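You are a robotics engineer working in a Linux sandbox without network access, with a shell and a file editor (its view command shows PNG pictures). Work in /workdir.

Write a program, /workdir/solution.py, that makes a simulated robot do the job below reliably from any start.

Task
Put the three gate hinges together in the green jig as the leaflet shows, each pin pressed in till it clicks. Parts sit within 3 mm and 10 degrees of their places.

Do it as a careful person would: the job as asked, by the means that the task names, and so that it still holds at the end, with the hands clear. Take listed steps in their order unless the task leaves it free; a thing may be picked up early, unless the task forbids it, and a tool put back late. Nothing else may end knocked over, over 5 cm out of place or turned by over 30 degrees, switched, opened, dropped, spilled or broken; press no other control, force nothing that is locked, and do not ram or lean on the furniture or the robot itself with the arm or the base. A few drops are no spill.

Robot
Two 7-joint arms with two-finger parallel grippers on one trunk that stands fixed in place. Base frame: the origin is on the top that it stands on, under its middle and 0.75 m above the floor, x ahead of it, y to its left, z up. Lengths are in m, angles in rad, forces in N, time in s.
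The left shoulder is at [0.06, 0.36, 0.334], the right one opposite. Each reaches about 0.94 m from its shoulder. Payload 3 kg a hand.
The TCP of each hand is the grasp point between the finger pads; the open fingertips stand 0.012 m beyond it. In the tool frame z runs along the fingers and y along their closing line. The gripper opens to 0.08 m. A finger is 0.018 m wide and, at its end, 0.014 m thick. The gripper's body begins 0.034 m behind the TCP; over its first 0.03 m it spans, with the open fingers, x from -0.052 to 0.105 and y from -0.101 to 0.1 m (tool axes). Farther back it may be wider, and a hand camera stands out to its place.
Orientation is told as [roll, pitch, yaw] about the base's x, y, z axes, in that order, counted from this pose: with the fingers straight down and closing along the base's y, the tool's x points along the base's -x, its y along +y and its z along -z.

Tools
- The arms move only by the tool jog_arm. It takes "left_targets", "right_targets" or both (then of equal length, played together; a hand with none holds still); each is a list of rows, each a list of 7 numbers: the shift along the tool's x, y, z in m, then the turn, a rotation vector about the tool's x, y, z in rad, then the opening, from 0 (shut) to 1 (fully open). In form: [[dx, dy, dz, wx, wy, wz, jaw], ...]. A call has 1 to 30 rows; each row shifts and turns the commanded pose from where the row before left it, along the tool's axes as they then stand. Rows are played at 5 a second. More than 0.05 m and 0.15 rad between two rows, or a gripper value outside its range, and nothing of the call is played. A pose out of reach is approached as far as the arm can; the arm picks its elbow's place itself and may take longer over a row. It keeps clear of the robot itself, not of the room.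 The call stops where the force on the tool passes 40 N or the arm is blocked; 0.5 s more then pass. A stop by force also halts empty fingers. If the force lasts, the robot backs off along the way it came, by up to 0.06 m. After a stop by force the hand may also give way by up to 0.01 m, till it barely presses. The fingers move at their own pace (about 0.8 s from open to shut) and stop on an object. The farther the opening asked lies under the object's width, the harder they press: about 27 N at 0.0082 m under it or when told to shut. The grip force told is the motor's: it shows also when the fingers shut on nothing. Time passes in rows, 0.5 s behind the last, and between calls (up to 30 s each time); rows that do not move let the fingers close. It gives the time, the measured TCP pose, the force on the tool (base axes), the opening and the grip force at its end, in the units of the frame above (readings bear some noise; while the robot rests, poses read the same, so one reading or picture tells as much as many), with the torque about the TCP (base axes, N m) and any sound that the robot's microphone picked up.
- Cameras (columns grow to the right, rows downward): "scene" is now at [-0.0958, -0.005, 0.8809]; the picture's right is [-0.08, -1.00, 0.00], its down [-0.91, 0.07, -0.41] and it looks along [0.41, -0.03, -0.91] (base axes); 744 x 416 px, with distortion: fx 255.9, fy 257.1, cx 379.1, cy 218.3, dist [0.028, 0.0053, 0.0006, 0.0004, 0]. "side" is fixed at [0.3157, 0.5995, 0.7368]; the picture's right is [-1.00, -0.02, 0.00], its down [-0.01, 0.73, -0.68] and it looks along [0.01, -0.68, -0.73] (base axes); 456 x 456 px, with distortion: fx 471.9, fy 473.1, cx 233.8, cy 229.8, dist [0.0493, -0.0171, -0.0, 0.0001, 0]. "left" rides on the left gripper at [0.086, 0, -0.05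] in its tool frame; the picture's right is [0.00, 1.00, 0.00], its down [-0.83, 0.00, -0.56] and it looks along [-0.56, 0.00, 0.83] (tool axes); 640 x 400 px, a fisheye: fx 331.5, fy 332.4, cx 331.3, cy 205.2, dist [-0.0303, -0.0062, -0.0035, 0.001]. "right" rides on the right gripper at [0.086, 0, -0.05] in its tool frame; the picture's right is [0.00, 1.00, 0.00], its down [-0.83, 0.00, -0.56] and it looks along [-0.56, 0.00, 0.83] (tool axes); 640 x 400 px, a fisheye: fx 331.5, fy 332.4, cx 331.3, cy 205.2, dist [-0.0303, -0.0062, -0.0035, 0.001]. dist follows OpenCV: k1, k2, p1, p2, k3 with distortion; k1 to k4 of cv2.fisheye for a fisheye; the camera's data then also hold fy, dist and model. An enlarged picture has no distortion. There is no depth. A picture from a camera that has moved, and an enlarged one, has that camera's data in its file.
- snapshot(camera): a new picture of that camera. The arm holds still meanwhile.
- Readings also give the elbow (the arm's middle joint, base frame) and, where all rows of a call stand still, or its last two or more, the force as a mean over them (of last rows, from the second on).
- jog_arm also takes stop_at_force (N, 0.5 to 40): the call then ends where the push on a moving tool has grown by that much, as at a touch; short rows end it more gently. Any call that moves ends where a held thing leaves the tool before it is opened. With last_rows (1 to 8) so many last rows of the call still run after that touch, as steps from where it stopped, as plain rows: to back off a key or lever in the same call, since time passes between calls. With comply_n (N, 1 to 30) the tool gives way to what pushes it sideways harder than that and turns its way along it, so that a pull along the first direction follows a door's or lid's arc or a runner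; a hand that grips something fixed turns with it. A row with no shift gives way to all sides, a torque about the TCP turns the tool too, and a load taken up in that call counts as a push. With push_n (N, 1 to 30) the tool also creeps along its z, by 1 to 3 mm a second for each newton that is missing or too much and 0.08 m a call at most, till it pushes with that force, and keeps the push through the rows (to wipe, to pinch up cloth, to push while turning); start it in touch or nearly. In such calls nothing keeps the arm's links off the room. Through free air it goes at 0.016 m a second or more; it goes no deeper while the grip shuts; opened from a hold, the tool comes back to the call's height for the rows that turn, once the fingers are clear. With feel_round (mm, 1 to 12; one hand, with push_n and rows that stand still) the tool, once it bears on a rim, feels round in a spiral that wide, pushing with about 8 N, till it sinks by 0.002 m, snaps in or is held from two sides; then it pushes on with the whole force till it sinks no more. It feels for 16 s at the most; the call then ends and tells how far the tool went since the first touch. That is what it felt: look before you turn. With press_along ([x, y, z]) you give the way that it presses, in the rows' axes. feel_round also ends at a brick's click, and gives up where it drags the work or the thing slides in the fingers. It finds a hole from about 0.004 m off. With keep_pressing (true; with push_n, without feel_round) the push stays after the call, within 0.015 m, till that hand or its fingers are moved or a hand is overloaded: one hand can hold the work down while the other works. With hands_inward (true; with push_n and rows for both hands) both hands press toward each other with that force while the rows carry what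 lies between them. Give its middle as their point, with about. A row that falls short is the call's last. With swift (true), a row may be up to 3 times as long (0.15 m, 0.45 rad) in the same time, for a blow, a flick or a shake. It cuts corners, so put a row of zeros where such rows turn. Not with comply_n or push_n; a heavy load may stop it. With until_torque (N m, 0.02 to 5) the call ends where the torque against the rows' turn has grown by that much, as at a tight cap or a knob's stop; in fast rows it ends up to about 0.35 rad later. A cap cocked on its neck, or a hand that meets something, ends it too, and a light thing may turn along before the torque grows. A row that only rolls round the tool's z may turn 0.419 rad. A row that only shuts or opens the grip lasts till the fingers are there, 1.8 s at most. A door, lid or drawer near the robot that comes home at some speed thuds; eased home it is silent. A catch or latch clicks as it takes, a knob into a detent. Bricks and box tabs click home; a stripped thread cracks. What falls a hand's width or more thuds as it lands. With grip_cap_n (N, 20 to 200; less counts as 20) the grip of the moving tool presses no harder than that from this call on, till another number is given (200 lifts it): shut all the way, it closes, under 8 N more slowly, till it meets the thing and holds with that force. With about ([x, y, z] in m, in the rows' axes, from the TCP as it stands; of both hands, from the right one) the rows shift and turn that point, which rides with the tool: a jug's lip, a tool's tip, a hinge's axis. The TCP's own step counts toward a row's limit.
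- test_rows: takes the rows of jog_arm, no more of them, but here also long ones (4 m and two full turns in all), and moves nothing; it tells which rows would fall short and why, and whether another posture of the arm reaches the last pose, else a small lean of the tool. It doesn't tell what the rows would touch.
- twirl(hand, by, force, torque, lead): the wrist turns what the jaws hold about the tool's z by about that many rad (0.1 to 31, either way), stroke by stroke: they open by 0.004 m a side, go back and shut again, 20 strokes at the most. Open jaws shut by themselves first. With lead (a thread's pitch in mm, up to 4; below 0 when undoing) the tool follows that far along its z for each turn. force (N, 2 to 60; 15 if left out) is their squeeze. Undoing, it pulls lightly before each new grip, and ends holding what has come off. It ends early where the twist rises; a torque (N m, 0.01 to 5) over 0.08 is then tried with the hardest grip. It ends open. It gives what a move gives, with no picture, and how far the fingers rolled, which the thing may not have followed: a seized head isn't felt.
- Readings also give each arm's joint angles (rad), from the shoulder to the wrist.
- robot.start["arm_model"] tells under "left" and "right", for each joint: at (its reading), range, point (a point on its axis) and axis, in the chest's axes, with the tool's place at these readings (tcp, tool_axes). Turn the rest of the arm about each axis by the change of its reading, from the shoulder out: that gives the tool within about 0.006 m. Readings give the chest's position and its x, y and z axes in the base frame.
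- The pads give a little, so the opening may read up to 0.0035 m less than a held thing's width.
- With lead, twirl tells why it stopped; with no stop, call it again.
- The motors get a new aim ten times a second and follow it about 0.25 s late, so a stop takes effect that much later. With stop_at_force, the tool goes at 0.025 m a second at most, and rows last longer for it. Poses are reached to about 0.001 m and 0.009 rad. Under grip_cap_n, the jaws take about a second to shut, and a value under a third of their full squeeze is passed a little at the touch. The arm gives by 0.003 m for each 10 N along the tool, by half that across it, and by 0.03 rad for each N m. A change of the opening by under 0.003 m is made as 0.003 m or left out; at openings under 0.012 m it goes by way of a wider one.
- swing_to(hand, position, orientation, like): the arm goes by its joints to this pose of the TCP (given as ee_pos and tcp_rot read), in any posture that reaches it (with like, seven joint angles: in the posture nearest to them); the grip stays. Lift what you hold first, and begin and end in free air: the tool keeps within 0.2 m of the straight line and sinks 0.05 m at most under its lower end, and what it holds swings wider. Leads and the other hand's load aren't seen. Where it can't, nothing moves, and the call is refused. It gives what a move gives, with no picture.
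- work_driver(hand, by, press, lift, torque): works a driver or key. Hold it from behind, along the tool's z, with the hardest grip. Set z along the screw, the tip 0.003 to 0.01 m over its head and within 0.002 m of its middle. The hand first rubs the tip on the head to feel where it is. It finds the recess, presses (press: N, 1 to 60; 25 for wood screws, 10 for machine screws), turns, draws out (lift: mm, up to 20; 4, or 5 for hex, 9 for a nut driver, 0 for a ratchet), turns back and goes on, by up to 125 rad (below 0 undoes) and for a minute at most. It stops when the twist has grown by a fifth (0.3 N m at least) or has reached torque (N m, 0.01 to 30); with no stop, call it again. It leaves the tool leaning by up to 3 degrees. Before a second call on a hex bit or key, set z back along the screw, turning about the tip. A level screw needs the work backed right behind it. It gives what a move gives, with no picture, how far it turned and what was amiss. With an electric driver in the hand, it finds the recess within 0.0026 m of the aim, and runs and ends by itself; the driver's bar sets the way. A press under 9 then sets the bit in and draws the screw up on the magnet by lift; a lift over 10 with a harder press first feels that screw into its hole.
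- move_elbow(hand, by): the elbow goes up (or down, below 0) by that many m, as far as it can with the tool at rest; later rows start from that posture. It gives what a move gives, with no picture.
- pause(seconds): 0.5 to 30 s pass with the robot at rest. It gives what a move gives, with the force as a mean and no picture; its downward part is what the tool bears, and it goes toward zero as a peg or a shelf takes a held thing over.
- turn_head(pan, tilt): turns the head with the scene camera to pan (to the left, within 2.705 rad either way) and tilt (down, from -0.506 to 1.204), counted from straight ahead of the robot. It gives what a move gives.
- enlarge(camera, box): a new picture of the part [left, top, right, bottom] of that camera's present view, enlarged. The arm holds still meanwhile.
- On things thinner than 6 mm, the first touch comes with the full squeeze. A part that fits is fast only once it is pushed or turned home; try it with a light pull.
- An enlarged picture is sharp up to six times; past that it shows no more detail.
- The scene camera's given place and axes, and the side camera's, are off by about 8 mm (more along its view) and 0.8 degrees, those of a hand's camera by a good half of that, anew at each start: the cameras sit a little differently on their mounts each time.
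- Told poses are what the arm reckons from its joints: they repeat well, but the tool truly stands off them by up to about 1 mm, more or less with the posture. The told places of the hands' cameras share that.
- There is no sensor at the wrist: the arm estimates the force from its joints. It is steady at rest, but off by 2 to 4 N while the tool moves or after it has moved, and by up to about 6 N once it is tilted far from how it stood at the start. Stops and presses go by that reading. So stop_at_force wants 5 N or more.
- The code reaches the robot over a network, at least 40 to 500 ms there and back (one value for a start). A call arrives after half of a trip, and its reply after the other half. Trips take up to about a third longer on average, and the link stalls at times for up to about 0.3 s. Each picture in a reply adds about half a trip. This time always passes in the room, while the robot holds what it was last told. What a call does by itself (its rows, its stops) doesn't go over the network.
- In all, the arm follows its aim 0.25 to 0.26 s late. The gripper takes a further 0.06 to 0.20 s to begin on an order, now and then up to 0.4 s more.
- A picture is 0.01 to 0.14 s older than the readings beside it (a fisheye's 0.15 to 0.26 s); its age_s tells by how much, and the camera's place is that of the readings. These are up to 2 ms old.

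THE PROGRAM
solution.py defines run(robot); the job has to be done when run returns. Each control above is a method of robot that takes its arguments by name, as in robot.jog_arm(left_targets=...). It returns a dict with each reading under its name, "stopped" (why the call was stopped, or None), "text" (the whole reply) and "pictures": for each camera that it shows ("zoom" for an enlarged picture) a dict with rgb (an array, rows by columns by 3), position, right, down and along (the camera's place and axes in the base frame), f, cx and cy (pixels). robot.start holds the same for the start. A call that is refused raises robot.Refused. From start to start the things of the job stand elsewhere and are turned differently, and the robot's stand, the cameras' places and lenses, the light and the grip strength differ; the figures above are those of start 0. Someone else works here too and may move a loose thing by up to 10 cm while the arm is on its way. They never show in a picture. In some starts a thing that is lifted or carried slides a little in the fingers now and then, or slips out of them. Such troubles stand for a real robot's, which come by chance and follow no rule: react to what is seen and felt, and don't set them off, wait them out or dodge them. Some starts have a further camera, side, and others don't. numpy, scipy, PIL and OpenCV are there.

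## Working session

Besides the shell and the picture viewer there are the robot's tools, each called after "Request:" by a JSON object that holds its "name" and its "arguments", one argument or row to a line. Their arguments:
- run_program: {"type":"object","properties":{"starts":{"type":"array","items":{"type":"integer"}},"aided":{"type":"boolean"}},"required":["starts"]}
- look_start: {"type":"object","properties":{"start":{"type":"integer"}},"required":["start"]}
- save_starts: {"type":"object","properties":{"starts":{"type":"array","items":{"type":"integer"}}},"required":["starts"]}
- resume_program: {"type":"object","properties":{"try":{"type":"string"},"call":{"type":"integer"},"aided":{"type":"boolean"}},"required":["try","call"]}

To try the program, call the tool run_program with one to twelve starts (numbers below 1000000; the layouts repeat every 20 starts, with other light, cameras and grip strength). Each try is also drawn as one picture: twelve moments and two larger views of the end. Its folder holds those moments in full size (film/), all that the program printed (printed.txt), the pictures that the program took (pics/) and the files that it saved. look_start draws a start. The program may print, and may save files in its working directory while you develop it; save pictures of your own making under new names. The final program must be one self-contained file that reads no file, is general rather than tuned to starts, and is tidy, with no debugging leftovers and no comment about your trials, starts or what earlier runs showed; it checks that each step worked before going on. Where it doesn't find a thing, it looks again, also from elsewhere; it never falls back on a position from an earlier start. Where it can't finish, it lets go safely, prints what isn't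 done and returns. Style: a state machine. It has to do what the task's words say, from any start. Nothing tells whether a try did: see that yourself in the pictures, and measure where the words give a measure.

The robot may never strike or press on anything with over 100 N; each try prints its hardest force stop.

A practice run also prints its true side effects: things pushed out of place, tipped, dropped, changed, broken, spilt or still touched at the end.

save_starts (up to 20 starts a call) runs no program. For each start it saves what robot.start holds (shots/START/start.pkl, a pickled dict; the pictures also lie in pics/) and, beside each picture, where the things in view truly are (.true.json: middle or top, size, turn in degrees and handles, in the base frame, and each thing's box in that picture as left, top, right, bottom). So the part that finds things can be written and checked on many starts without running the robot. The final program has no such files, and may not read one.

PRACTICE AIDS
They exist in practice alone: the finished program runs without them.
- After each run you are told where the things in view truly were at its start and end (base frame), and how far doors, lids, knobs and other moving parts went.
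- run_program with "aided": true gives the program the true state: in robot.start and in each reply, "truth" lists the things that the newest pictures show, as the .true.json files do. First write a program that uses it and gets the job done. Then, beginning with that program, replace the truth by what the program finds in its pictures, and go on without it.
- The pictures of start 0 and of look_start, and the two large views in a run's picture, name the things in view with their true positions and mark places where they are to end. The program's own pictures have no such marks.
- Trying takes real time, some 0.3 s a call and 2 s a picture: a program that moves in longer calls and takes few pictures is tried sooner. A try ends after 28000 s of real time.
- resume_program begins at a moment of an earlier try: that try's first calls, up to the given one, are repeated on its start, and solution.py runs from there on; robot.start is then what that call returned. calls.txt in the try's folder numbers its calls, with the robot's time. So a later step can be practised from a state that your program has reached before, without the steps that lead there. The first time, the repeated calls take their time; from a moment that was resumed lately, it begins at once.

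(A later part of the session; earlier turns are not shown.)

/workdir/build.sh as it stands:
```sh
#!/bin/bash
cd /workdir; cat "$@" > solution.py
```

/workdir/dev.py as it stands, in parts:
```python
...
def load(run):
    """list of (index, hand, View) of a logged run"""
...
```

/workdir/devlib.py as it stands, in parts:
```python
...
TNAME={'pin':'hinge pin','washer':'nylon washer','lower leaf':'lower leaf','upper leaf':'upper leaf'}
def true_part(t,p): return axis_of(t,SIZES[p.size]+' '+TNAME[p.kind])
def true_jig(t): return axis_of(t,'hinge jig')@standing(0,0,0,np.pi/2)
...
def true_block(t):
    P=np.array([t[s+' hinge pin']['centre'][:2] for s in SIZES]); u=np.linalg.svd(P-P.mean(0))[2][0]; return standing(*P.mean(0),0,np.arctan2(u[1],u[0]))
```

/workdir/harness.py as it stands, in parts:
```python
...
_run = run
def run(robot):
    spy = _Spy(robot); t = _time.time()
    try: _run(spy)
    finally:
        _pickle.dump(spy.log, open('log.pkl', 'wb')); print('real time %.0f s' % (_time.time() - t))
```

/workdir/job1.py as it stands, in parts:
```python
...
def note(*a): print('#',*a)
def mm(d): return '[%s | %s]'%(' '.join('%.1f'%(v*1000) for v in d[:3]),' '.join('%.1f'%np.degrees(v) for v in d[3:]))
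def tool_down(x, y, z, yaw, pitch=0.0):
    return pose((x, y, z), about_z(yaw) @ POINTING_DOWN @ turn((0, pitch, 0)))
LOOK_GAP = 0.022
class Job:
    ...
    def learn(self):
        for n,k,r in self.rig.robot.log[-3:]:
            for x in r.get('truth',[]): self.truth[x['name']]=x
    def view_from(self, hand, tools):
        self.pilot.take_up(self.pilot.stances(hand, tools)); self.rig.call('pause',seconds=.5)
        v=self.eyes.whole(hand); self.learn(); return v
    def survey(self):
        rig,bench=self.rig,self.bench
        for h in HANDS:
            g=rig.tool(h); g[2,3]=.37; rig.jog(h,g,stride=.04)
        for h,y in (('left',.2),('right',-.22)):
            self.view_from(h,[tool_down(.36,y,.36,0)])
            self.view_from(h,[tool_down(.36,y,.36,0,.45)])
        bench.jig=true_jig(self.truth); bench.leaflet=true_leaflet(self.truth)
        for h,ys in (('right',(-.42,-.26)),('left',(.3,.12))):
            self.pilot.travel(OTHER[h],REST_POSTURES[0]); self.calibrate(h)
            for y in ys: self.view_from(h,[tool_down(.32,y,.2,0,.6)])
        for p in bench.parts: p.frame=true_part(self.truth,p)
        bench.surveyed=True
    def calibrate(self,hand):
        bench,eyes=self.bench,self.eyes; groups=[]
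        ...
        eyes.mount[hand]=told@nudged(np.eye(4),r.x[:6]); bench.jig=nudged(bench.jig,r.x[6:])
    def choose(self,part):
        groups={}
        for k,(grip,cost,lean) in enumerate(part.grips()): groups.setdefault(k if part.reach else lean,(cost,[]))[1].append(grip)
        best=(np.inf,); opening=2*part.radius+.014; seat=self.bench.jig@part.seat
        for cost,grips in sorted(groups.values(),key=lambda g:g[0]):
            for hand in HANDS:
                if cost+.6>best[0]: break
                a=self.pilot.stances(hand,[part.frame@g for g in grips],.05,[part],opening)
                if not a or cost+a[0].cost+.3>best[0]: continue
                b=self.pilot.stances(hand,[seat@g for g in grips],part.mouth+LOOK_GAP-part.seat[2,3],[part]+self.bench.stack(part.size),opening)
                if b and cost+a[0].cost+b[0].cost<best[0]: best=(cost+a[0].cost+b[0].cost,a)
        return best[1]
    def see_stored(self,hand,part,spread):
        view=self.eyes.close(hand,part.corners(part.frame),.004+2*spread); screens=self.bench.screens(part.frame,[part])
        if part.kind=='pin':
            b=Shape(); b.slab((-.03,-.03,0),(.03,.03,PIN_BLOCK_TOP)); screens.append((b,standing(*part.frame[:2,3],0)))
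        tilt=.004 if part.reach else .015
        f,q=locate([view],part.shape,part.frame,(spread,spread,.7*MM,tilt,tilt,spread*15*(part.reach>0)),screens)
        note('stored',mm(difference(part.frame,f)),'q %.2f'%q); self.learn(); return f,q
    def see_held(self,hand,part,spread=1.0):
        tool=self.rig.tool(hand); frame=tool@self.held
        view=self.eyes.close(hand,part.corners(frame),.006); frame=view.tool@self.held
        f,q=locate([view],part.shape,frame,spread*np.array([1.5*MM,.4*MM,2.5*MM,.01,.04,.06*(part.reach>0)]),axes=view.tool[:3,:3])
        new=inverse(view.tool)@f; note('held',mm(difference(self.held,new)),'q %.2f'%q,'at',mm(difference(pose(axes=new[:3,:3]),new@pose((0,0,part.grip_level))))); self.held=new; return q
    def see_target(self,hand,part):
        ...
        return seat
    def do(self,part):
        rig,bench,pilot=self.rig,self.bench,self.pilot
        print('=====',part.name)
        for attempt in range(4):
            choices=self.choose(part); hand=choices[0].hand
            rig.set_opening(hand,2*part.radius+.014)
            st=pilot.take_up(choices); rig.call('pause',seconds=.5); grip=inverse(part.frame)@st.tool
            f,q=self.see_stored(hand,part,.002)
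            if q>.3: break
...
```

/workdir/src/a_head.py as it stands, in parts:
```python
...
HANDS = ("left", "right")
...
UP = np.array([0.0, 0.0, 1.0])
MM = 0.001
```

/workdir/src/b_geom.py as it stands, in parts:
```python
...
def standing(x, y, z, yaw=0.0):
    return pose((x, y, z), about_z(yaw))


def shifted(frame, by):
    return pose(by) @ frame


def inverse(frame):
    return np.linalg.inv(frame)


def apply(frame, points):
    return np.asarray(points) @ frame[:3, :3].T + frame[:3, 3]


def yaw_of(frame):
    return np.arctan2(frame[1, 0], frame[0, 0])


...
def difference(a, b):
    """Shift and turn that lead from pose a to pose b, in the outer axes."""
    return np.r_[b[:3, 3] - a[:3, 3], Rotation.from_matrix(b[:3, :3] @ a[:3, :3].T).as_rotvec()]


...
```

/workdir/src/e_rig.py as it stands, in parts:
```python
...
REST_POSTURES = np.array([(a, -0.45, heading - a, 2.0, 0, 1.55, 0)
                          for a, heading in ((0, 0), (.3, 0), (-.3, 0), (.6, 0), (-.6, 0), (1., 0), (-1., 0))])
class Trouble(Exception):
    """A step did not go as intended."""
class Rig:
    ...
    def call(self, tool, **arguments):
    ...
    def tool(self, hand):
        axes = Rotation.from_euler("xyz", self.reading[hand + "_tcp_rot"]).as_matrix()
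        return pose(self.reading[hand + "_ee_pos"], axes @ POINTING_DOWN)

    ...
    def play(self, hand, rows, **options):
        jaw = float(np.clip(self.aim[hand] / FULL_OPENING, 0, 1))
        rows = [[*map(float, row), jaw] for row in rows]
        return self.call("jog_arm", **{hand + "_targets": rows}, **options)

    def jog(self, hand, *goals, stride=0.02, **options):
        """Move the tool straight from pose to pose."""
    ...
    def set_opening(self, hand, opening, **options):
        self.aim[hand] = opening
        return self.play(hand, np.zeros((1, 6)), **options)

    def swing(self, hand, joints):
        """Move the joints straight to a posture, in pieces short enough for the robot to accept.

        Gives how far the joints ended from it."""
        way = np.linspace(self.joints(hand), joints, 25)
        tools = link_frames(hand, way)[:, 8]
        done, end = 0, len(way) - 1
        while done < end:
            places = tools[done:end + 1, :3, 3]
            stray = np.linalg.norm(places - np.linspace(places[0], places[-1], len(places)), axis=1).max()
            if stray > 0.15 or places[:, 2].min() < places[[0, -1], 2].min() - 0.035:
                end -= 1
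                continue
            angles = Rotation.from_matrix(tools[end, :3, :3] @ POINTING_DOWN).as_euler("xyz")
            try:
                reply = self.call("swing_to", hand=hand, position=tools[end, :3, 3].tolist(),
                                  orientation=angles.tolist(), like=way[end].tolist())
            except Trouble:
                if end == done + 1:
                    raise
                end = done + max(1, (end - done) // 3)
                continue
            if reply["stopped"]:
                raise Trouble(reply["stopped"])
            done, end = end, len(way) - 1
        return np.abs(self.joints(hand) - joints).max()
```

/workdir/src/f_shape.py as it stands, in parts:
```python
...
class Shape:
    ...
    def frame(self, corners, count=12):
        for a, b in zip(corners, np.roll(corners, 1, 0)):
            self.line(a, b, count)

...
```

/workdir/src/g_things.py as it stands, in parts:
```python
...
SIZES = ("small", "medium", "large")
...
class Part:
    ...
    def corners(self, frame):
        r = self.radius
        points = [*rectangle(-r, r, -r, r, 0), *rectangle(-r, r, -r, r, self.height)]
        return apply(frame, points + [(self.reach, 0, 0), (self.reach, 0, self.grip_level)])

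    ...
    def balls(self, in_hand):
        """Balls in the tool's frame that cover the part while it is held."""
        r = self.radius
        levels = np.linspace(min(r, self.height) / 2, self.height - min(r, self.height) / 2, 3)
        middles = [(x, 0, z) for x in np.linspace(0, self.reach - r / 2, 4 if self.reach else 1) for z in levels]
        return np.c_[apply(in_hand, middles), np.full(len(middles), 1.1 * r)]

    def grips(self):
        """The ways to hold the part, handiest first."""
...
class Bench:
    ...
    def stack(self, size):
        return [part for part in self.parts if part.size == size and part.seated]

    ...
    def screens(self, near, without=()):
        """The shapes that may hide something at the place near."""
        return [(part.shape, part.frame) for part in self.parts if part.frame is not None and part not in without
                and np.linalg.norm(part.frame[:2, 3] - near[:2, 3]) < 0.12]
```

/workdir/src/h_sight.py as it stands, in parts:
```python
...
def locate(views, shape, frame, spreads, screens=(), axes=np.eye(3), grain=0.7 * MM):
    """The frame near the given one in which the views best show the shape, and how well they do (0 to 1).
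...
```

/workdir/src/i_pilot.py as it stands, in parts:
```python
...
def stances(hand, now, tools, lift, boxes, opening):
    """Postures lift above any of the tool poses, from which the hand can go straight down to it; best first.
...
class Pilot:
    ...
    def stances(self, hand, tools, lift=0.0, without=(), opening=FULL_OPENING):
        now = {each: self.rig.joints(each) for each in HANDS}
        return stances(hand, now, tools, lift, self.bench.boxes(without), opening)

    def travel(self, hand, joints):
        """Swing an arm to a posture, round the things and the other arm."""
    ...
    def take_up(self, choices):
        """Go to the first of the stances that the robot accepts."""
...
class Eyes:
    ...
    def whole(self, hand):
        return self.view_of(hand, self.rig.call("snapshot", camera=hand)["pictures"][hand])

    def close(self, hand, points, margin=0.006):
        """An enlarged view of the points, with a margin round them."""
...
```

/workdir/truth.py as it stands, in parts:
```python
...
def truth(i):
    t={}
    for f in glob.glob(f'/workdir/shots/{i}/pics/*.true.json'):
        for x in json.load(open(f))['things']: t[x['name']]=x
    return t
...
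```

View /workdir/start0/pics/000_scene.png

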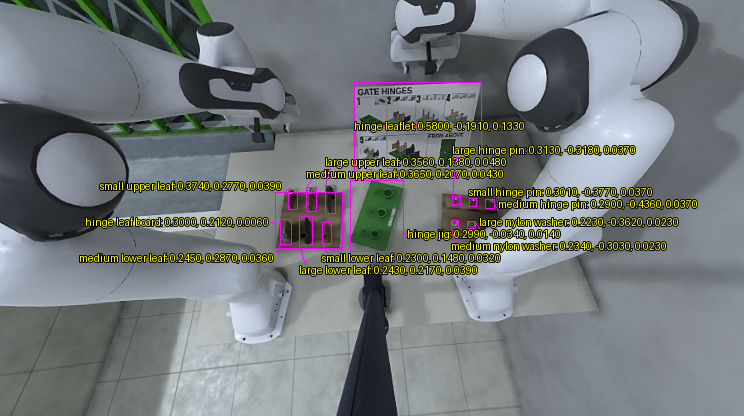

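```bash
cd /workdir && sed -n 140,260p runs/011_start0/printed.txt | cut -c1-330; cat dimshapes.py dimfit2.py reach2.py
```

```text
  [146] 219s pause l {'seconds': 0.5} p[0.2152, -0.0175, 0.1222] r[0.002, 0.002, -0.888] F[-0.9, -1.7, -0.3] w0.0113 
# held [0.0 -0.0 0.1 | 0.1 0.1 0.0] q 0.74 at [0.1 0.0 0.2 | 0.0 0.0 0.0]
# jig [0.2 0.1 0.1 | 0.0 0.0 0.0] q 0.68
# base small lower leaf [0.3 0.5 0.0 | -0.2 -0.1 0.1] q 0.75
  [149] 221s jog_arm l  p[0.2156, -0.0167, 0.106] r[0.002, 0.002, -0.888] F[-0.9, -1.6, 0.7] w0.0113 
# above miss [0.1 0.0 -0.3 | 0.1 0.0 -0.1]
  [150] 224s jog_arm l {'stop_at_force': 10} p[0.2154, -0.017, 0.0833] r[-0.003, -0.005, -0.888] F[-0.9, -2.2, -1.8] w0.0113 stopped in row 8 (left hand): the force on the tool changed by as much as was asked; the commanded pose now lies on the row's line, as far along as the tool got
# in miss [-0.1 -0.3 9.0 | -0.4 0.0 -0.1]
  [152] 227s jog_arm l {'push_n': 28} p[0.2161, -0.0185, 0.0779] r[-0.004, -0.01, -0.888] F[-2.5, 3.8, 29.2] w0.0113 heard: snap
# pressed [0.6 -1.8 3.6 | -0.6 -0.1 -0.1]
  [154] 230s jog_arm l  p[0.2161, -0.0186, 0.078] r[-0.005, -0.01, -0.888] F[-0.4, -1.1, 0.6] w0.0223 
  [155] 232s jog_arm l  p[0.215, -0.0154, 0.1114] r[0.003, 0.009, -0.88] F[0.2, -1.2, -0.3] w0.0223 
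# SEATED [-0.4 -0.8 4.1 | 0.2 0.1 -0.0] q 0.79 {'name': 'small hinge pin', 'centre': [0.215, -0.018, 0.058], 'size': [0.012, 0.012, 0.052], 'yaw': 8.0, 'tilt': 0, 'foot_top_z': [0.032, 0.084]}
===== medium pin
  [157] 234s jog_arm l  p[0.2149, -0.0154, 0.1114] r[0.003, 0.009, -0.88] F[0.1, -1.0, -0.1] w0.0283 
  [158] 238s swing_to l  p[0.2902, -0.4362, 0.1077] r[-0.001, -0.174, -1.241] F[-0.8, -0.8, 1.3] w0.0283 dq 0.01 
  [159] 239s pause l {'seconds': 0.5} p[0.2902, -0.4359, 0.1071] r[-0.001, -0.173, -1.241] F[-0.5, -0.7, 1.2] w0.0283 
# stored [0.2 0.4 -0.1 | -0.0 0.0 -0.0] q 0.81
  [161] 243s jog_arm l {'stop_at_force': 8} p[0.29, -0.436, 0.0568] r[-0.001, -0.173, -1.241] F[-0.6, -1.7, 1.1] w0.0283 
# stored [0.2 0.2 0.1 | -0.0 0.0 -0.0] q 0.74
# grip miss [0.4 0.7 0.1 | -0.1 -0.1 0.1]
  [163] 245s jog_arm l  p[0.2904, -0.436, 0.057] r[-0.001, -0.174, -1.241] F[-0.4, -1.4, 1.3] w0.0132 
  [164] 247s jog_arm l  p[0.2901, -0.4349, 0.1064] r[-0.001, -0.173, -1.241] F[-0.6, -1.0, -0.7] w0.0132 
# held [-0.4 -0.2 0.6 | 0.1 -0.1 -0.0] q 0.72 at [0.3 0.1 0.5 | 0.0 0.0 0.0]
  [166] swing_to REFUSED it found no way there; nothing moved {'position': [0.271, -0.398, 0.144], 'like': [1.276, 0.844, 0.039, 1.359, -0.122, 0.688, 0.041]}
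  [167] swing_to REFUSED it found no way there; nothing moved {'position': [0.284, -0.428, 0.119], 'like': [1.256, 1.057, 0.071, 1.018, -0.109, 0.869, 0.071]}
  [168] 250s swing_to l  p[0.2892, -0.4333, 0.1094] r[0.007, -0.176, -1.251] F[-0.8, -1.2, -0.9] w0.0132 dq 0.01 
  [169] swing_to REFUSED it found no way there; nothing moved {'position': [0.271, -0.398, 0.144], 'like': [1.276, 0.844, 0.039, 1.359, -0.122, 0.688, 0.041]}
  [170] swing_to REFUSED it found no way there; nothing moved {'position': [0.283, -0.427, 0.121], 'like': [1.257, 1.044, 0.069, 1.04, -0.11, 0.858, 0.069]}
  [171] 252s swing_to l  p[0.2881, -0.4316, 0.1125] r[0.012, -0.189, -1.26] F[-0.7, -0.2, -1.1] w0.0132 dq 0.01 
  [172] swing_to REFUSED it found no way there; nothing moved {'position': [0.271, -0.398, 0.144], 'like': [1.276, 0.844, 0.039, 1.359, -0.122, 0.688, 0.041]}
  [173] swing_to REFUSED it found no way there; nothing moved {'position': [0.282, -0.425, 0.122], 'like': [1.258, 1.03, 0.067, 1.061, -0.111, 0.847, 0.067]}
  [174] 254s swing_to l  p[0.2856, -0.4304, 0.1156] r[0.021, -0.191, -1.271] F[-1.2, -0.2, -0.4] w0.0132 dq 0.01 
  [175] swing_to REFUSED it found no way there; nothing moved {'position': [0.271, -0.398, 0.144], 'like': [1.276, 0.844, 0.039, 1.359, -0.122, 0.688, 0.041]}
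  [176] swing_to REFUSED it found no way there; nothing moved {'position': [0.281, -0.422, 0.126], 'like': [1.261, 1.004, 0.063, 1.103, -0.113, 0.824, 0.064]}
  [177] swing_to REFUSED it found no way there; nothing moved {'position': [0.284, -0.428, 0.119], 'like': [1.256, 1.057, 0.071, 1.018, -0.109, 0.869, 0.071]}
  [178] swing_to REFUSED it found no way there; nothing moved {'position': [0.285, -0.429, 0.118], 'like': [1.255, 1.071, 0.073, 0.997, -0.109, 0.881, 0.073]}
# swing_to was refused: it found no way there; nothing moved
  [179] 257s swing_to l  p[0.2838, -0.3837, 0.156] r[-0.005, -0.274, -1.424] F[-0.8, -1.5, -0.6] w0.0132 dq 0.01 
  [180] 260s swing_to l  p[0.2942, -0.0477, 0.1299] r[0.004, -0.178, -1.241] F[-1.3, -1.3, -0.9] w0.0132 dq 0.01 
  [181] 261s pause l {'seconds': 0.5} p[0.2942, -0.0479, 0.1297] r[0.002, -0.177, -1.241] F[-1.2, -1.4, -1.0] w0.0132 
# held [-0.1 -0.1 0.2 | 0.1 0.2 -0.0] q 0.74 at [0.0 0.0 0.7 | 0.0 0.0 0.0]
# jig [-0.1 -0.0 -0.1 | 0.0 0.0 -0.0] q 0.70
# base medium lower leaf [0.4 0.1 0.1 | -0.1 0.1 -0.2] q 0.71
  [184] 264s jog_arm l  p[0.2948, -0.0477, 0.113] r[0.002, -0.178, -1.239] F[-0.1, -0.7, 0.2] w0.0132 
# above miss [0.1 -0.2 -0.6 | -0.1 -0.0 0.1]
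  [185] 266s jog_arm l {'stop_at_force': 10} p[0.294, -0.0473, 0.0901] r[0.005, -0.168, -1.241] F[-0.8, -1.3, -3.2] w0.0132 stopped in row 8 (left hand): the force on the tool changed by as much as was asked; the commanded pose now lies on the row's line, as far along as the tool got
# in miss [-0.7 0.2 8.5 | 0.4 -0.0 -0.0]
  [187] 270s jog_arm l {'push_n': 28} p[0.2959, -0.0514, 0.0852] r[0.007, -0.176, -1.239] F[-5.3, 3.8, 27.7] w0.0134 heard: snap
# pressed [1.2 -3.9 3.6 | 0.1 -0.3 0.1]
  [189] 273s jog_arm l  p[0.296, -0.0516, 0.0853] r[0.005, -0.178, -1.241] F[-0.8, -1.5, 0.8] w0.0244 
  [190] 274s jog_arm l  p[0.2947, -0.0454, 0.1179] r[0.002, -0.167, -1.239] F[-0.5, -0.4, 0.3] w0.0244 
# SEATED [0.1 -0.6 4.1 | 0.5 0.3 -0.0] q 0.78 {'name': 'medium hinge pin', 'centre': [0.295, -0.048, 0.065], 'size': [0.014, 0.014, 0.052], 'yaw': -12.0, 'tilt': 0, 'foot_top_z': [0.039, 0.091]}
===== large pin
  [192] 276s jog_arm l  p[0.2945, -0.0457, 0.1176] r[0.002, -0.166, -1.239] F[-0.9, -1.0, 0.6] w0.0304 
  [193] 279s swing_to l  p[0.313, -0.318, 0.1068] r[-0.005, 0.002, -1.59] F[-1.4, -0.6, 0.5] w0.0304 dq 0.02 
  [194] 281s pause l {'seconds': 0.5} p[0.3129, -0.318, 0.1066] r[-0.005, 0.0, -1.59] F[-1.7, -0.1, 0.3] w0.0304 
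# stored [-0.2 0.6 -0.3 | 0.1 -0.0 0.0] q 0.84
  [196] 284s jog_arm l {'stop_at_force': 8} p[0.3133, -0.3177, 0.0569] r[0.003, 0.0, -1.59] F[-0.8, -1.6, 0.7] w0.0304 
# stored [0.2 0.0 0.3 | 0.0 -0.0 -0.0] q 0.77
# grip miss [-0.4 0.2 0.1 | 0.0 0.2 0.1]
  [198] 286s jog_arm l  p[0.3132, -0.3176, 0.0571] r[0.005, 0.0, -1.59] F[-0.7, -1.8, 0.7] w0.0153 
  [199] 288s jog_arm l  p[0.313, -0.3169, 0.1073] r[0.003, 0.0, -1.59] F[-2.3, -1.1, -1.0] w0.0153 
# held [-0.5 0.1 0.5 | 0.4 -0.0 -0.0] q 0.75 at [-0.4 0.1 0.6 | 0.0 0.0 0.0]
  [201] 290s swing_to l  p[0.3166, -0.297, 0.1417] r[0.042, -0.08, -1.661] F[-1.3, -1.1, -0.5] w0.0153 dq 0.01 
  [202] 293s swing_to l  p[0.3735, -0.0771, 0.137] r[0.009, -0.002, -1.243] F[-1.4, -1.4, -1.7] w0.0153 dq 0.04 
  [203] 294s pause l {'seconds': 0.5} p[0.3733, -0.0776, 0.1365] r[0.009, 0.0, -1.243] F[-1.7, -1.2, -1.7] w0.0153 
# held [0.0 0.0 -0.0 | 0.0 0.0 0.0] q 0.78 at [-0.4 0.1 0.6 | 0.0 0.0 0.0]
# jig [-0.1 -0.3 0.3 | -0.0 -0.0 -0.0] q 0.67
# base large lower leaf [0.2 0.4 -0.0 | -0.1 0.2 -0.3] q 0.63
  [206] 297s jog_arm l  p[0.3738, -0.0778, 0.1209] r[0.012, -0.002, -1.237] F[-1.1, -1.5, -0.3] w0.0153 
# above miss [-0.0 -0.2 0.1 | -0.1 -0.0 0.2]
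  [207] 299s jog_arm l {'stop_at_force': 10} p[0.374, -0.0783, 0.0968] r[0.012, -0.004, -1.237] F[-1.5, -2.2, -1.2] w0.0153 stopped in row 8 (left hand): the force on the tool changed by as much as was asked; the commanded pose now lies on the row's line, as far along as the tool got
# in miss [0.2 -0.7 8.0 | -0.2 -0.1 0.2]
  [209] 303s jog_arm l {'push_n': 28} p[0.3745, -0.0792, 0.0921] r[0.01, -0.009, -1.236] F[-5.5, 2.5, 26.4] w0.0153 heard: snap
# pressed [0.7 -1.6 3.3 | -0.5 -0.1 0.3]
  [211] 306s jog_arm l  p[0.3745, -0.079, 0.092] r[0.009, -0.01, -1.236] F[-1.4, -1.4, 0.4] w0.0263 
  [212] 307s jog_arm l  p[0.3736, -0.0759, 0.1243] r[0.016, 0.005, -1.243] F[-0.2, -0.6, 0.0] w0.0263 
# SEATED [0.2 -0.5 3.6 | 0.5 0.1 0.0] q 0.82 {'name': 'large hinge pin', 'centre': [0.374, -0.079, 0.072], 'size': [0.016, 0.016, 0.052], 'yaw': 8.0, 'tilt': 0, 'foot_top_z': [0.046, 0.098]}
===== small washer
  [214] 310s jog_arm l  p[0.3734, -0.0762, 0.124] r[0.019, 0.014, -1.243] F[-0.4, -0.6, 0.0] w0.0343 
  [215] swing_to REFUSED it found no way there; nothing moved {'position': [0.211, -0.421, 0.08], 'like': [1.252, 1.214, 0.277, 0.801, -0.284, 1.154, -2.738]}
  [216] 312s swing_to l  p[0.3438, -0.2338, 0.1179] r[0.003, 0.031, -2.293] F[0.1, -0.6, 0.4] w0.0343 dq 0.01 
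  [217] swing_to REFUSED it found no way there; nothing moved {'position': [0.211, -0.421, 0.08], 'like': [1.252, 1.214, 0.277, 0.801, -0.284, 1.154, -2.738]}
  [218] 315s swing_to l  p[0.3056, -0.3147, 0.1091] r[-0.009, 0.019, -2.922] F[-0.1, -0.9, 0.0] w0.0343 dq 0.01 
  [219] swing_to REFUSED it found no way there; nothing moved {'position': [0.211, -0.421, 0.08], 'like': [1.252, 1.214, 0.277, 0.801, -0.284, 1.154, -2.738]}
  [220] 316s swing_to l  p[0.2798, -0.3537, 0.1026] r[-0.007, 0.014, 3.0] F[-0.1, -1.5, 0.3] w0.0343 dq 0.03 
  [221] swing_to REFUSED it found no way there; nothing moved {'position': [0.211, -0.421, 0.08], 'like': [1.252, 1.214, 0.277, 0.801, -0.284, 1.154, -2.738]}
  [222] swing_to REFUSED it found no way there; nothing moved {'position': [0.262, -0.376, 0.098], 'like': [1.16, 0.987, 0.224, 1.167, -0.232, 1.01, -2.111]}
  [223] 318s swing_to l  p[0.2705, -0.3654, 0.1002] r[-0.004, 0.012, 2.878] F[-0.5, -1.1, -0.4] w0.0343 dq 0.05 
  [224] swing_to REFUSED it found no way there; nothing moved {'position': [0.211, -0.421, 0.08], 'like': [1.252, 1.214, 0.277, 0.801, -0.284, 1.154, -2.738]}
  [225] swing_to REFUSED it found no way there; nothing moved {'position': [0.253, -0.386, 0.095], 'like': [1.175, 1.025, 0.233, 1.106, -0.241, 1.034, -2.216]}
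  [226] swing_to REFUSED it found no way there; nothing moved {'position': [0.262, -0.376, 0.098], 'like': [1.16, 0.987, 0.224, 1.167, -0.232, 1.01, -2.111]}
# swing_to was refused: it found no way there; nothing moved
  [227] 321s swing_to l  p[0.3307, -0.3674, 0.0488] r[-0.058, -0.054, 2.838] F[-0.6, -0.8, -0.2] w0.0343 dq 0.02 
  [228] swing_to REFUSED it found no way there; nothing moved {'position': [0.211, -0.421, 0.08], 'like': [1.037, 1.363, 0.868, 0.759, -0.893, 1.281, -2.589]}
  [229] 323s swing_to l  p[0.2862, -0.387, 0.055] r[-0.039, -0.047, 2.571] F[-0.1, -1.8, 0.3] w0.0343 dq 0.03 
  [230] swing_to REFUSED it found no way there; nothing moved {'position': [0.211, -0.421, 0.08], 'like': [1.037, 1.363, 0.868, 0.759, -0.893, 1.281, -2.589]}
  [231] 325s swing_to l  p[0.2614, -0.398, 0.0613] r[-0.024, -0.04, 2.414] F[0.1, -2.0, -0.3] w0.0343 dq 0.01 
  [232] swing_to REFUSED it found no way there; nothing moved {'position': [0.211, -0.421, 0.08], 'like': [1.037, 1.363, 0.868, 0.759, -0.893, 1.281, -2.589]}
  [233] 326s swing_to l  p[0.2472, -0.4053, 0.0662] r[-0.014, -0.033, 2.319] F[-1.4, -1.2, 0.0] w0.0343 dq 0.05 
  [234] swing_to REFUSED it found no way there; nothing moved {'position': [0.211, -0.421, 0.08], 'like': [1.037, 1.363, 0.868, 0.759, -0.893, 1.281, -2.589]}
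  [235] swing_to REFUSED it found no way there; nothing moved {'position': [0.238, -0.409, 0.069], 'like': [1.026, 1.344, 0.775, 0.768, -0.796, 1.268, -2.462]}
  [236] 328s swing_to l  p[0.2426, -0.4071, 0.0679] r[-0.011, -0.03, 2.286] F[-0.5, -1.4, 0.3] w0.0343 dq 0.01 
  [237] swing_to REFUSED it found no way there; nothing moved {'position': [0.211, -0.421, 0.08], 'like': [1.037, 1.363, 0.868, 0.759, -0.893, 1.281, -2.589]}
  [238] swing_to REFUSED it found no way there; nothing moved {'position': [0.233, -0.411, 0.071], 'like': [1.028, 1.347, 0.791, 0.767, -0.812, 1.271, -2.483]}
  [239] swing_to REFUSED it found no way there; nothing moved {'position': [0.238, -0.409, 0.069], 'like': [1.026, 1.344, 0.775, 0.768, -0.796, 1.268, -2.462]}
# swing_to was refused: it found no way there; nothing moved
# the left arm has no free way
# the left arm has no free way
  [240] swing_to REFUSED it found no way there; nothing moved {'position': [0.48, -0.346, 0.533], 'like': [-0.3, -0.45, 0.3, 2.0, 0.0, 1.55, 0.0]}
  [241] swing_to REFUSED it found no way there; nothing moved {'position': [0.476, -0.355, 0.541], 'like': [-0.102, -0.45, 0.101, 2.0, 0.0, 1.55, -0.002]}
  [242] swing_to REFUSED it found no way there; nothing moved {'position': [0.476, -0.359, 0.542], 'like': [-0.028, -0.45, 0.027, 2.0, 0.0, 1.55, -0.003]}
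  [243] swing_to REFUSED it found no way there; nothing moved {'position': [0.476, -0.36, 0.542], 'like': [-0.015, -0.45, 0.014, 2.0, 0.0, 1.55, -0.003]}
# swing_to was refused: it found no way there; nothing moved
  [244] 341s swing_to l  p[0.4709, -0.3776, 0.1652] r[0.068, 0.414, 2.955] F[0.0, 0.9, -1.1] w0.0343 dq 0.01 
  [245] swing_to REFUSED it found no way there; nothing moved {'position': [0.211, -0.421, 0.08], 'like': [1.428, 1.198, -0.104, 0.807, 0.107, 1.141, -1.464]}
  [246] 342s swing_to l  p[0.3922, -0.3956, 0.1276] r[0.087, 0.258, -3.14] F[-0.9, -0.6, -0.7] w0.0343 dq 0.02 
  [247] swing_to REFUSED it found no way there; nothing moved {'position': [0.211, -0.421, 0.08], 'like': [1.428, 1.198, -0.104, 0.807, 0.107, 1.141, -1.464]}
  [248] 344s swing_to l  p[0.3381, -0.4053, 0.1083] r[0.075, 0.166, -3.028] F[-0.9, -0.8, 0.1] w0.0343 dq 0.03 
  [249] swing_to REFUSED it found no way there; nothing moved {'position': [0.211, -0.421, 0.08], 'like': [1.428, 1.198, -0.104, 0.807, 0.107, 1.141, -1.464]}
JD=dict(e=0,L=130,W=65,plate=12,top=28,pitch=85,sy=-14,r0=11,r1=12.5,r2=14,o0=16,o1=17.5,o2=19,ch=1.5,chz=2,g0=34,g1=34,g2=34,gl=14,gin=4,gout=7.5,gtop=28,ggap=2.5,gch=2)
def jig_of(d):
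    d={k:v*MM for k,v in d.items()}; s=Shape(); D=type('D',(),d)
    for z,e in ((0,D.e),(D.plate,0)): s.frame([(a*(D.L+e),b*(D.W+e),z) for a,b in ((-1,-1),(1,-1),(1,1),(-1,1))],30)
    s.slab((-D.L,-D.W,0),(D.L,D.W,D.plate))
    # own frame here: blades along +y
    for i in range(3):
        c=((i-1)*D.pitch,D.sy); r=d['r%d'%i]; o=d['o%d'%i]; n=len(s.edges)
        for rad,z in ((o,D.top),(r+D.ch,D.top),(r,D.top-D.chz),(o,D.plate)): s.ring(rad,z,(0,0),.45)
        for k in range(n,len(s.edges)):
            e=s.edges[k]; R=about_z(np.pi/2); s.edges[k]=np.c_[e[:,:3]@R.T+(*c,0),e[:,3:]@R.T]
        s.rod(o,D.plate,D.top,c,r+D.ch)
        g=c[1]+d['g%d'%i]
        for side in (-1,1):
            s.frame([(c[0]+side*a,b,D.gtop) for a,b in ((D.gin,g),(D.gout,g),(D.gout,g+D.gl),(D.gin,g+D.gl))],6)
            s.line((c[0]+side*D.ggap,g,D.gtop-D.gch),(c[0]+side*D.ggap,g+D.gl,D.gtop-D.gch),6)
            s.frame([(c[0]+side*a,b,D.plate) for a,b in ((D.ggap,g),(D.gout,g),(D.gout,g+D.gl),(D.ggap,g+D.gl))],4)
            x=sorted((c[0]+side*D.gin,c[0]+side*D.gout)); s.slab((x[0],g,0),(x[1],g+D.gl,D.gtop))
    return s
def blade(s,D):
    for side in (-1,1):
        y=side*D.t
        for z in (D.zb,D.h-D.zt): s.line((D.r+2*MM,y,z),(D.l-MM,y,z),14)
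        s.line((D.l-D.le,y,MM),(D.l-D.le,y,D.h-MM),14)
    for z in (D.zb,D.h-D.zt): s.line((D.l-D.le,-D.t,z),(D.l-D.le,D.t,z),2)
    s.slab((D.r-MM,-D.t,0),(D.l-D.le,D.t,D.h-D.zt))
def ns(d): return type('D',(),{k:v*MM for k,v in d.items()})
def lower_of(d):
    D=ns(d); s=Shape(); s.rod(D.r,D.c,D.h-D.c,bore=D.b+D.cb)
    s.ring(D.r,D.h-D.c,gap=.2); s.ring(D.r-D.c,D.h,gap=.2); s.ring(D.b+D.cb,D.h); s.ring(D.b,D.h-D.cb); s.ring(D.r,D.c0,gap=.2); blade(s,D); return s
def upper_of(d):
    D=ns(d); s=Shape(); s.rod(D.r,D.c0,D.h-D.c); s.ring(D.r,D.h-D.c,gap=.2); s.ring(D.r,D.c0,gap=.2); s.ball(D.br,D.bz); blade(s,D); return s
def pin_of(d):
    D=ns(d); s=Shape(); s.rod(D.r,D.cz,D.h-D.cz); s.ring(D.r,D.h-D.cz); s.ring(D.r-D.c,D.h); s.ring(D.r,D.c0); return s
def washer_of(d):
    D=ns(d); s=Shape(); s.rod(D.r,0,D.h-D.c,bore=D.b+D.cb); s.ring(D.r,D.h-D.c); s.ring(D.r,D.c0); s.ring(D.b+D.cb,D.h); s.ring(D.b,D.h-D.cb); return s
from dimfit import *
def dimfit(V,maker,D0,fixed,groups,screens=(),spread=np.array([.003,.003,.002,.01,.01,.03])):
    keys=[k for k in D0 if k not in fixed]; G=len(groups); s=maker(D0)
    fs=[locate([v for v in V if v.i in ids],s,f,spread,screens)[0] for ids,f in groups]
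    V=[v for v in V if any(v.i in ids for ids,f in groups)]; gi=[[v.i in ids for ids,f in groups].index(True) for v in V]
    def dims(x): return {**D0,**{k:D0[k]+x[6*G+j]*1000 for j,k in enumerate(keys)}}
    def locs(x):
        sh=maker(dims(x)); F=[nudged(fs[g],x[6*g:6*g+6]) for g in range(G)]
        return [(inverse(v.camera)@F[g],sh.outline(apply(inverse(F[g]),v.camera[:3,3]))) for v,g in zip(V,gi)]
    x=np.zeros(6*G+len(keys)); sp=np.r_[np.tile(spread,G),[.001]*len(keys)]
    for reaches in ((.8e-3,.6e-3,.5e-3),(.4e-3,.3e-3,.2e-3),(.2e-3,.2e-3)):
        sh=maker(dims(x)); T=[DT(v,sh,nudged(fs[g],x[6*g:6*g+6]),screens) for v,g in zip(V,gi)]
        x,q=settle(T,locs,x,sp,reaches)
    F=[nudged(fs[g],x[6*g:6*g+6]) for g in range(G)]
    print(round(q,2),{k:round(float(v),2) for k,v in dims(x).items()})
    for f,(ids,f0) in zip(F,groups): print('   ',difference(f0,f)*1000)
    return [draw(v,[(maker(dims(x)),F[g])],screens) for v,g in zip(V,gi)]
if __name__=='__main__':
    V,told,L=load('007_start0'); t=truth(0); V=[v for v in V if v.fisheye is None]; print([v.i for v in V])
    C=nudged(np.eye(4),np.array([-2.105,0.861,-5.545,0.895,14.084,-18.54])*MM)
    for v in V: v.mount=standing(0,0,0,.0153+.0)@told['right']@C
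    ims=[]; up=lambda f:shifted(f,(0,0,.045))
    f=axis_of(t,'medium lower leaf'); ims+=dimfit(V,lower_of,dict(r=12,h=49,c=.6,c0=.5,b=7.1,cb=.8,t=1.9,l=61,le=.3,zb=.3,zt=.3),('r','l'),[((24,25,27),f),((33,34),up(f))])[::2]
    f=axis_of(t,'small upper leaf'); ims+=dimfit(V,upper_of,dict(r=10.5,h=42,c=.6,c0=.5,br=6.3,bz=49.7,t=1.9,l=52.5,le=.3,zb=.3,zt=.3),('r','l'),[((42,43,45),f),((51,52),up(f))])[::3]
    f=axis_of(t,'large upper leaf'); ims+=dimfit(V,upper_of,dict(r=13.5,h=56,c=.6,c0=.5,br=8.1,bz=65,t=1.9,l=69.5,le=.3,zb=.3,zt=.3),('r','l'),[((59,60,62),f),((68,69),up(f))])[::3]
    f=axis_of(t,'medium hinge pin'); b=Shape(); b.slab((-.03,-.03,0),(.03,.03,.016)); ims+=dimfit(V,pin_of,dict(r=7,h=52,c=1,cz=1,c0=.5),('r',),[((77,78,80),f),((86,87),up(f))],[(b,f)])[::3]
    sheet(ims,3)
from dev import *
import sys
def leaflet_box(f): return block(f@pose(axes=turn((0,LEAFLET_LEAN,0))),(0,-.21,0),(.05,.21,.308))
def choose(part,parts,J,fixed,now):
    def boxes(skip): return fixed+[b for p in parts if p not in skip for b in p.boxes()]
    stack=[p for p in parts if p.size==part.size and p.seated]
    best=(9e9,); seat=J@part.seat
    for c,w,gs in part.grips():
        if c+.6>best[0]: break
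        op=w+.014; lean=np.degrees(np.arctan2((gs[0][:3,:3])[2,0],-(gs[0][:3,:3])[2,2]))
        for h in HANDS:
            a=stances(h,now,[part.frame@g for g in gs],.05,boxes([part]),op)
            if not a or c+a[0].cost+.3>best[0]: continue
            b=stances(h,now,[seat@g for g in gs],part.mouth+.022-seat[2,3],boxes([part]+stack),op)
            if b and c+a[0].cost+b[0].cost<best[0]: best=(c+a[0].cost+b[0].cost,a[0],b[0],round(lean),('' if not part.reach else ' back' if gs[0][0,0]<0 else '')+(' off' if not part.reach and abs((inverse(gs[0])@(0,0,part.grip_level,1))[0])>.001 else '')+(' BLADE%.0f'%(gs[0][0,3]*1e3) if w<.005 else ''))
    return best
for i in map(int,sys.argv[1:]):
    t=truth(i); parts=[Part(k,s) for k in ('lower leaf','pin','washer','upper leaf') for s in range(3)]
    try:
        for p in parts: p.frame=true_part(t,p)
    except KeyError as e: print(i,'missing',e); continue
    J=true_jig(t); wy=max(.58,max(-p.frame[1,3] for p in parts)+.115)
    fixed=[block(pose(),(-1,-2,0),(1,-wy,2)),block(pose(),(.63,-1,0),(1,1,2)),leaflet_box(true_leaflet(t)),block(J,(-.065,-.13,0),(.065,.13,.012))]
    fixed.append(block(true_block(t),(-.09,-.022,0),(.09,.022,.027)))
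    now={h:REST_POSTURES[0] for h in HANDS}; out=[]; t0=time.time()
    for p in parts:
        b=choose(p,parts,J,fixed,now)
        out.append('%s%d:FAIL'%(p.kind[0],p.size) if len(b)==1 else '%s%d:%s %2.0f/%2.0f%s%s%s'%(p.kind[0],p.size,b[1].hand[0].upper(),b[1].slack*1e3,b[2].slack*1e3,' ln%d'%b[3] if b[3] else '',' f' if abs(b[1].joints[4])>1.7 else '',b[4]))
        p.frame=J@p.seat; p.seated=True
    print(i,'%.0fs'%(time.time()-t0),' | '.join(out),flush=True)
```

```bash
cd /workdir && python3 - <<'E'
import re
s=open('src/e_rig.py').read()
s=s.replace("""                if end == done + 1:
                    raise
""","""                if end == done + 1 or np.abs(way[end] - way[done]).max() < 0.25:
                    raise
""")
open('src/e_rig.py','w').write(s)
s=open('job1.py').read()
a=s.index("    def choose(self,part):"); b=s.index("    def see_stored")
s=s[:a]+'''    def choose(self,part,barred):
        best=(np.inf,); seat=self.bench.jig@part.seat
        for k,grip in enumerate(part.grips()):
            opening=grip.width+.014
            for hand in HANDS:
                if grip.cost+.6>best[0] or (hand,k) in barred: continue
                a=self.pilot.stances(hand,[part.frame@g for g in grip.tools],.05,[part],opening)
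                if not a or grip.cost+a[0].cost+.3>best[0]: continue
                b=self.pilot.stances(hand,[seat@g for g in grip.tools],part.mouth+LOOK_GAP-part.seat[2,3],[part]+self.bench.stack(part.size),opening)
                if b and grip.cost+a[0].cost+b[0].cost<best[0]: best=(grip.cost+a[0].cost+b[0].cost,a,grip,k)
        if len(best)==1: raise Trouble('no grip')
        note('grip',best[1][0].hand,best[3],'cost %.2f slack %.0f'%(best[0],best[1][0].slack*1e3))
        return best[1:]
    def tr(self,part): return self.truth[SIZES[part.size]+' '+TNAME[part.kind]]
    def look_round(self,hand,place):
        self.rig.call('snapshot',camera='scene'); self.learn()
        self.view_from(hand,[tool_down(np.clip(place[0]+.03,.3,.4),place[1],z,yaw,.6) for yaw in (0,.4,-.4) for z in (.24,.28)])
        old=self.bench.jig; new=true_jig(self.truth)
        if np.linalg.norm(difference(old,new)[:3])>.003:
            note('JIG MOVED',mm(difference(old,new))); self.bench.jig=new
            for p in self.bench.parts:
                if p.seated: p.frame=new@p.seat
        for p in self.bench.parts:
            f=true_part(self.truth,p)
            if p.frame is not None and np.linalg.norm(difference(p.frame,f)[:3])>.003:
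                note('MOVED',p.name,mm(difference(p.frame,f)),self.tr(p)); p.frame=f
        self.bench.pin_block=None
'''+s[b:]
s=s.replace("        bench.surveyed=True\n","        bench.surveyed=True; bench.pin_block=true_block(self.truth)\n")
a=s.index("    def do(self,part):"); b=s.index("def run(robot)")
s=s[:a]+'''    def check_held(self,hand,part,grip,where):
        q=self.see_held(hand,part)
        if q<.3: q=self.see_held(hand,part,4.0)
        if q<.25 or abs(self.rig.opening(hand)-grip.width)>.003:
            self.eyes.whole(hand); self.learn(); note('LOST',where,part.name,self.tr(part)); raise Trouble('lost')
    def do(self,part):
        rig,bench,pilot=self.rig,self.bench,self.pilot
        print('=====',part.name); barred=set()
        def upright(f): return standing(*apply(f,(0,0,part.grip_level))-part.grip_level*UP,yaw_of(f))
        for attempt in range(6):
            if self.tr(part)['tilt']>20: raise Trouble('fallen')
            choices,grip,k=self.choose(part,barred); hand=self.hand=choices[0].hand
            rig.set_opening(hand,grip.width+.014)
            try: st=pilot.take_up(choices)
            except Trouble as e: barred.add((hand,k)); continue
            rig.call('pause',seconds=.5); hold=inverse(part.frame)@st.tool
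            f,q=self.see_stored(hand,part,.002)
            if q>.3:
                part.frame=upright(f); goal=part.frame@hold
                rig.jog(hand,shifted(goal,.04*UP),goal,stride=.01,stop_at_force=8)
                f,q=self.see_stored(hand,part,.001); note('grip miss',mm(difference(rig.tool(hand),upright(f)@hold)))
                if q>.3: break
                rig.jog(hand,shifted(goal,.05*UP))
            self.eyes.whole(hand); self.learn(); note('NOT THERE',self.tr(part)); self.look_round(hand,part.frame[:3,3])
        else: raise Trouble('gave up')
        rig.set_opening(hand,0.0); self.held=inverse(rig.tool(hand))@f; part.frame=None
        rig.jog(hand,shifted(rig.tool(hand),.05*UP),stride=.01)
        self.check_held(hand,part,grip,'lift')
        pilot.load[hand]=part.balls(self.held); lift=part.mouth+LOOK_GAP-part.seat[2,3]
        spins=[0] if part.reach else np.arange(18)*np.pi/9
        for attempt in range(3):
            seat=bench.jig@part.seat
            st=pilot.take_up(pilot.stances(hand,[seat@standing(0,0,0,s)@inverse(self.held) for s in spins],lift,bench.stack(part.size),grip.width+.01))
            rig.call('pause',seconds=.5); spin=inverse(seat)@st.tool@self.held
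            self.check_held(hand,part,grip,'carry'); self.learn()
            if np.linalg.norm(difference(bench.jig,true_jig(self.truth))[:3])<.003: break
            self.look_round(hand,seat[:3,3])
        seat=self.see_target(hand,part); goal=seat@spin@inverse(self.held); depth=part.mouth-part.seat[2,3]
        rig.jog(hand,shifted(goal,(depth+.015)*UP),shifted(goal,(depth+.006)*UP),stride=.01)
        note('above miss',mm(difference(shifted(goal,(depth+.006)*UP),rig.tool(hand))))
        end={'washer':.003}.get(part.kind,-.002)
        r=rig.jog(hand,shifted(goal,(depth+.003)*UP),shifted(goal,end*UP),stride=.005,stop_at_force=10)
        note('in miss',mm(difference(goal,rig.tool(hand))))
        if part.kind=='pin':
            down=(-UP@rig.tool(hand)[:3,:3]).tolist()
            for force in (16,22,28):
                if 'snap' in r['text']: break
                r=rig.play(hand,np.zeros((8,6)),push_n=force,press_along=down); note('pressed',force,mm(difference(goal,rig.tool(hand))))
        self.eyes.close(hand,part.corners(seat)); self.learn()
        rig.set_opening(hand,grip.width+.01); pilot.load[hand]=np.zeros((0,4))
        rig.jog(hand,shifted(goal,lift*UP))
        view=self.eyes.close(hand,part.corners(seat),.01); self.learn()
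        f,q=locate([view],part.shape,seat,(MM,MM,3*MM,.015,.015,.04*(part.reach>0)),[(bench.jig_shape,bench.jig)]+bench.screens(seat,[part]))
        note('SEATED',mm(difference(seat,f)),'q %.2f'%q,self.tr(part))
        part.frame=bench.jig@part.seat; part.seated=True
def run(robot):
    job=Job(robot); job.survey(); failed=set()
    for p in job.bench.parts:
        for attempt in range(2):
            if p.size in failed: break
            try: job.do(p); break
            except Trouble as e:
                note('TROUBLE',p.name,e); h=job.hand; job.pilot.load[h]=np.zeros((0,4))
                job.rig.set_opening(h,.04); job.rig.call('pause',seconds=1.); job.rig.call('snapshot',camera='scene'); job.learn()
                p.frame=true_part(job.truth,p); job.look_round(h,p.frame[:3,3]); note('NOW',job.tr(p))
                job.eyes.close(h,p.corners(p.frame),.04)
                if job.tr(p)['tilt']>20 or attempt: failed.add(p.size)
    for h in HANDS: job.pilot.travel(h,REST_POSTURES[0])
'''
open('job2.py','w').write(s)
E
./build.sh src/[a-i]_*.py devlib.py job2.py harness.py && python3 -c "import solution"
```

```text
(no output)
```

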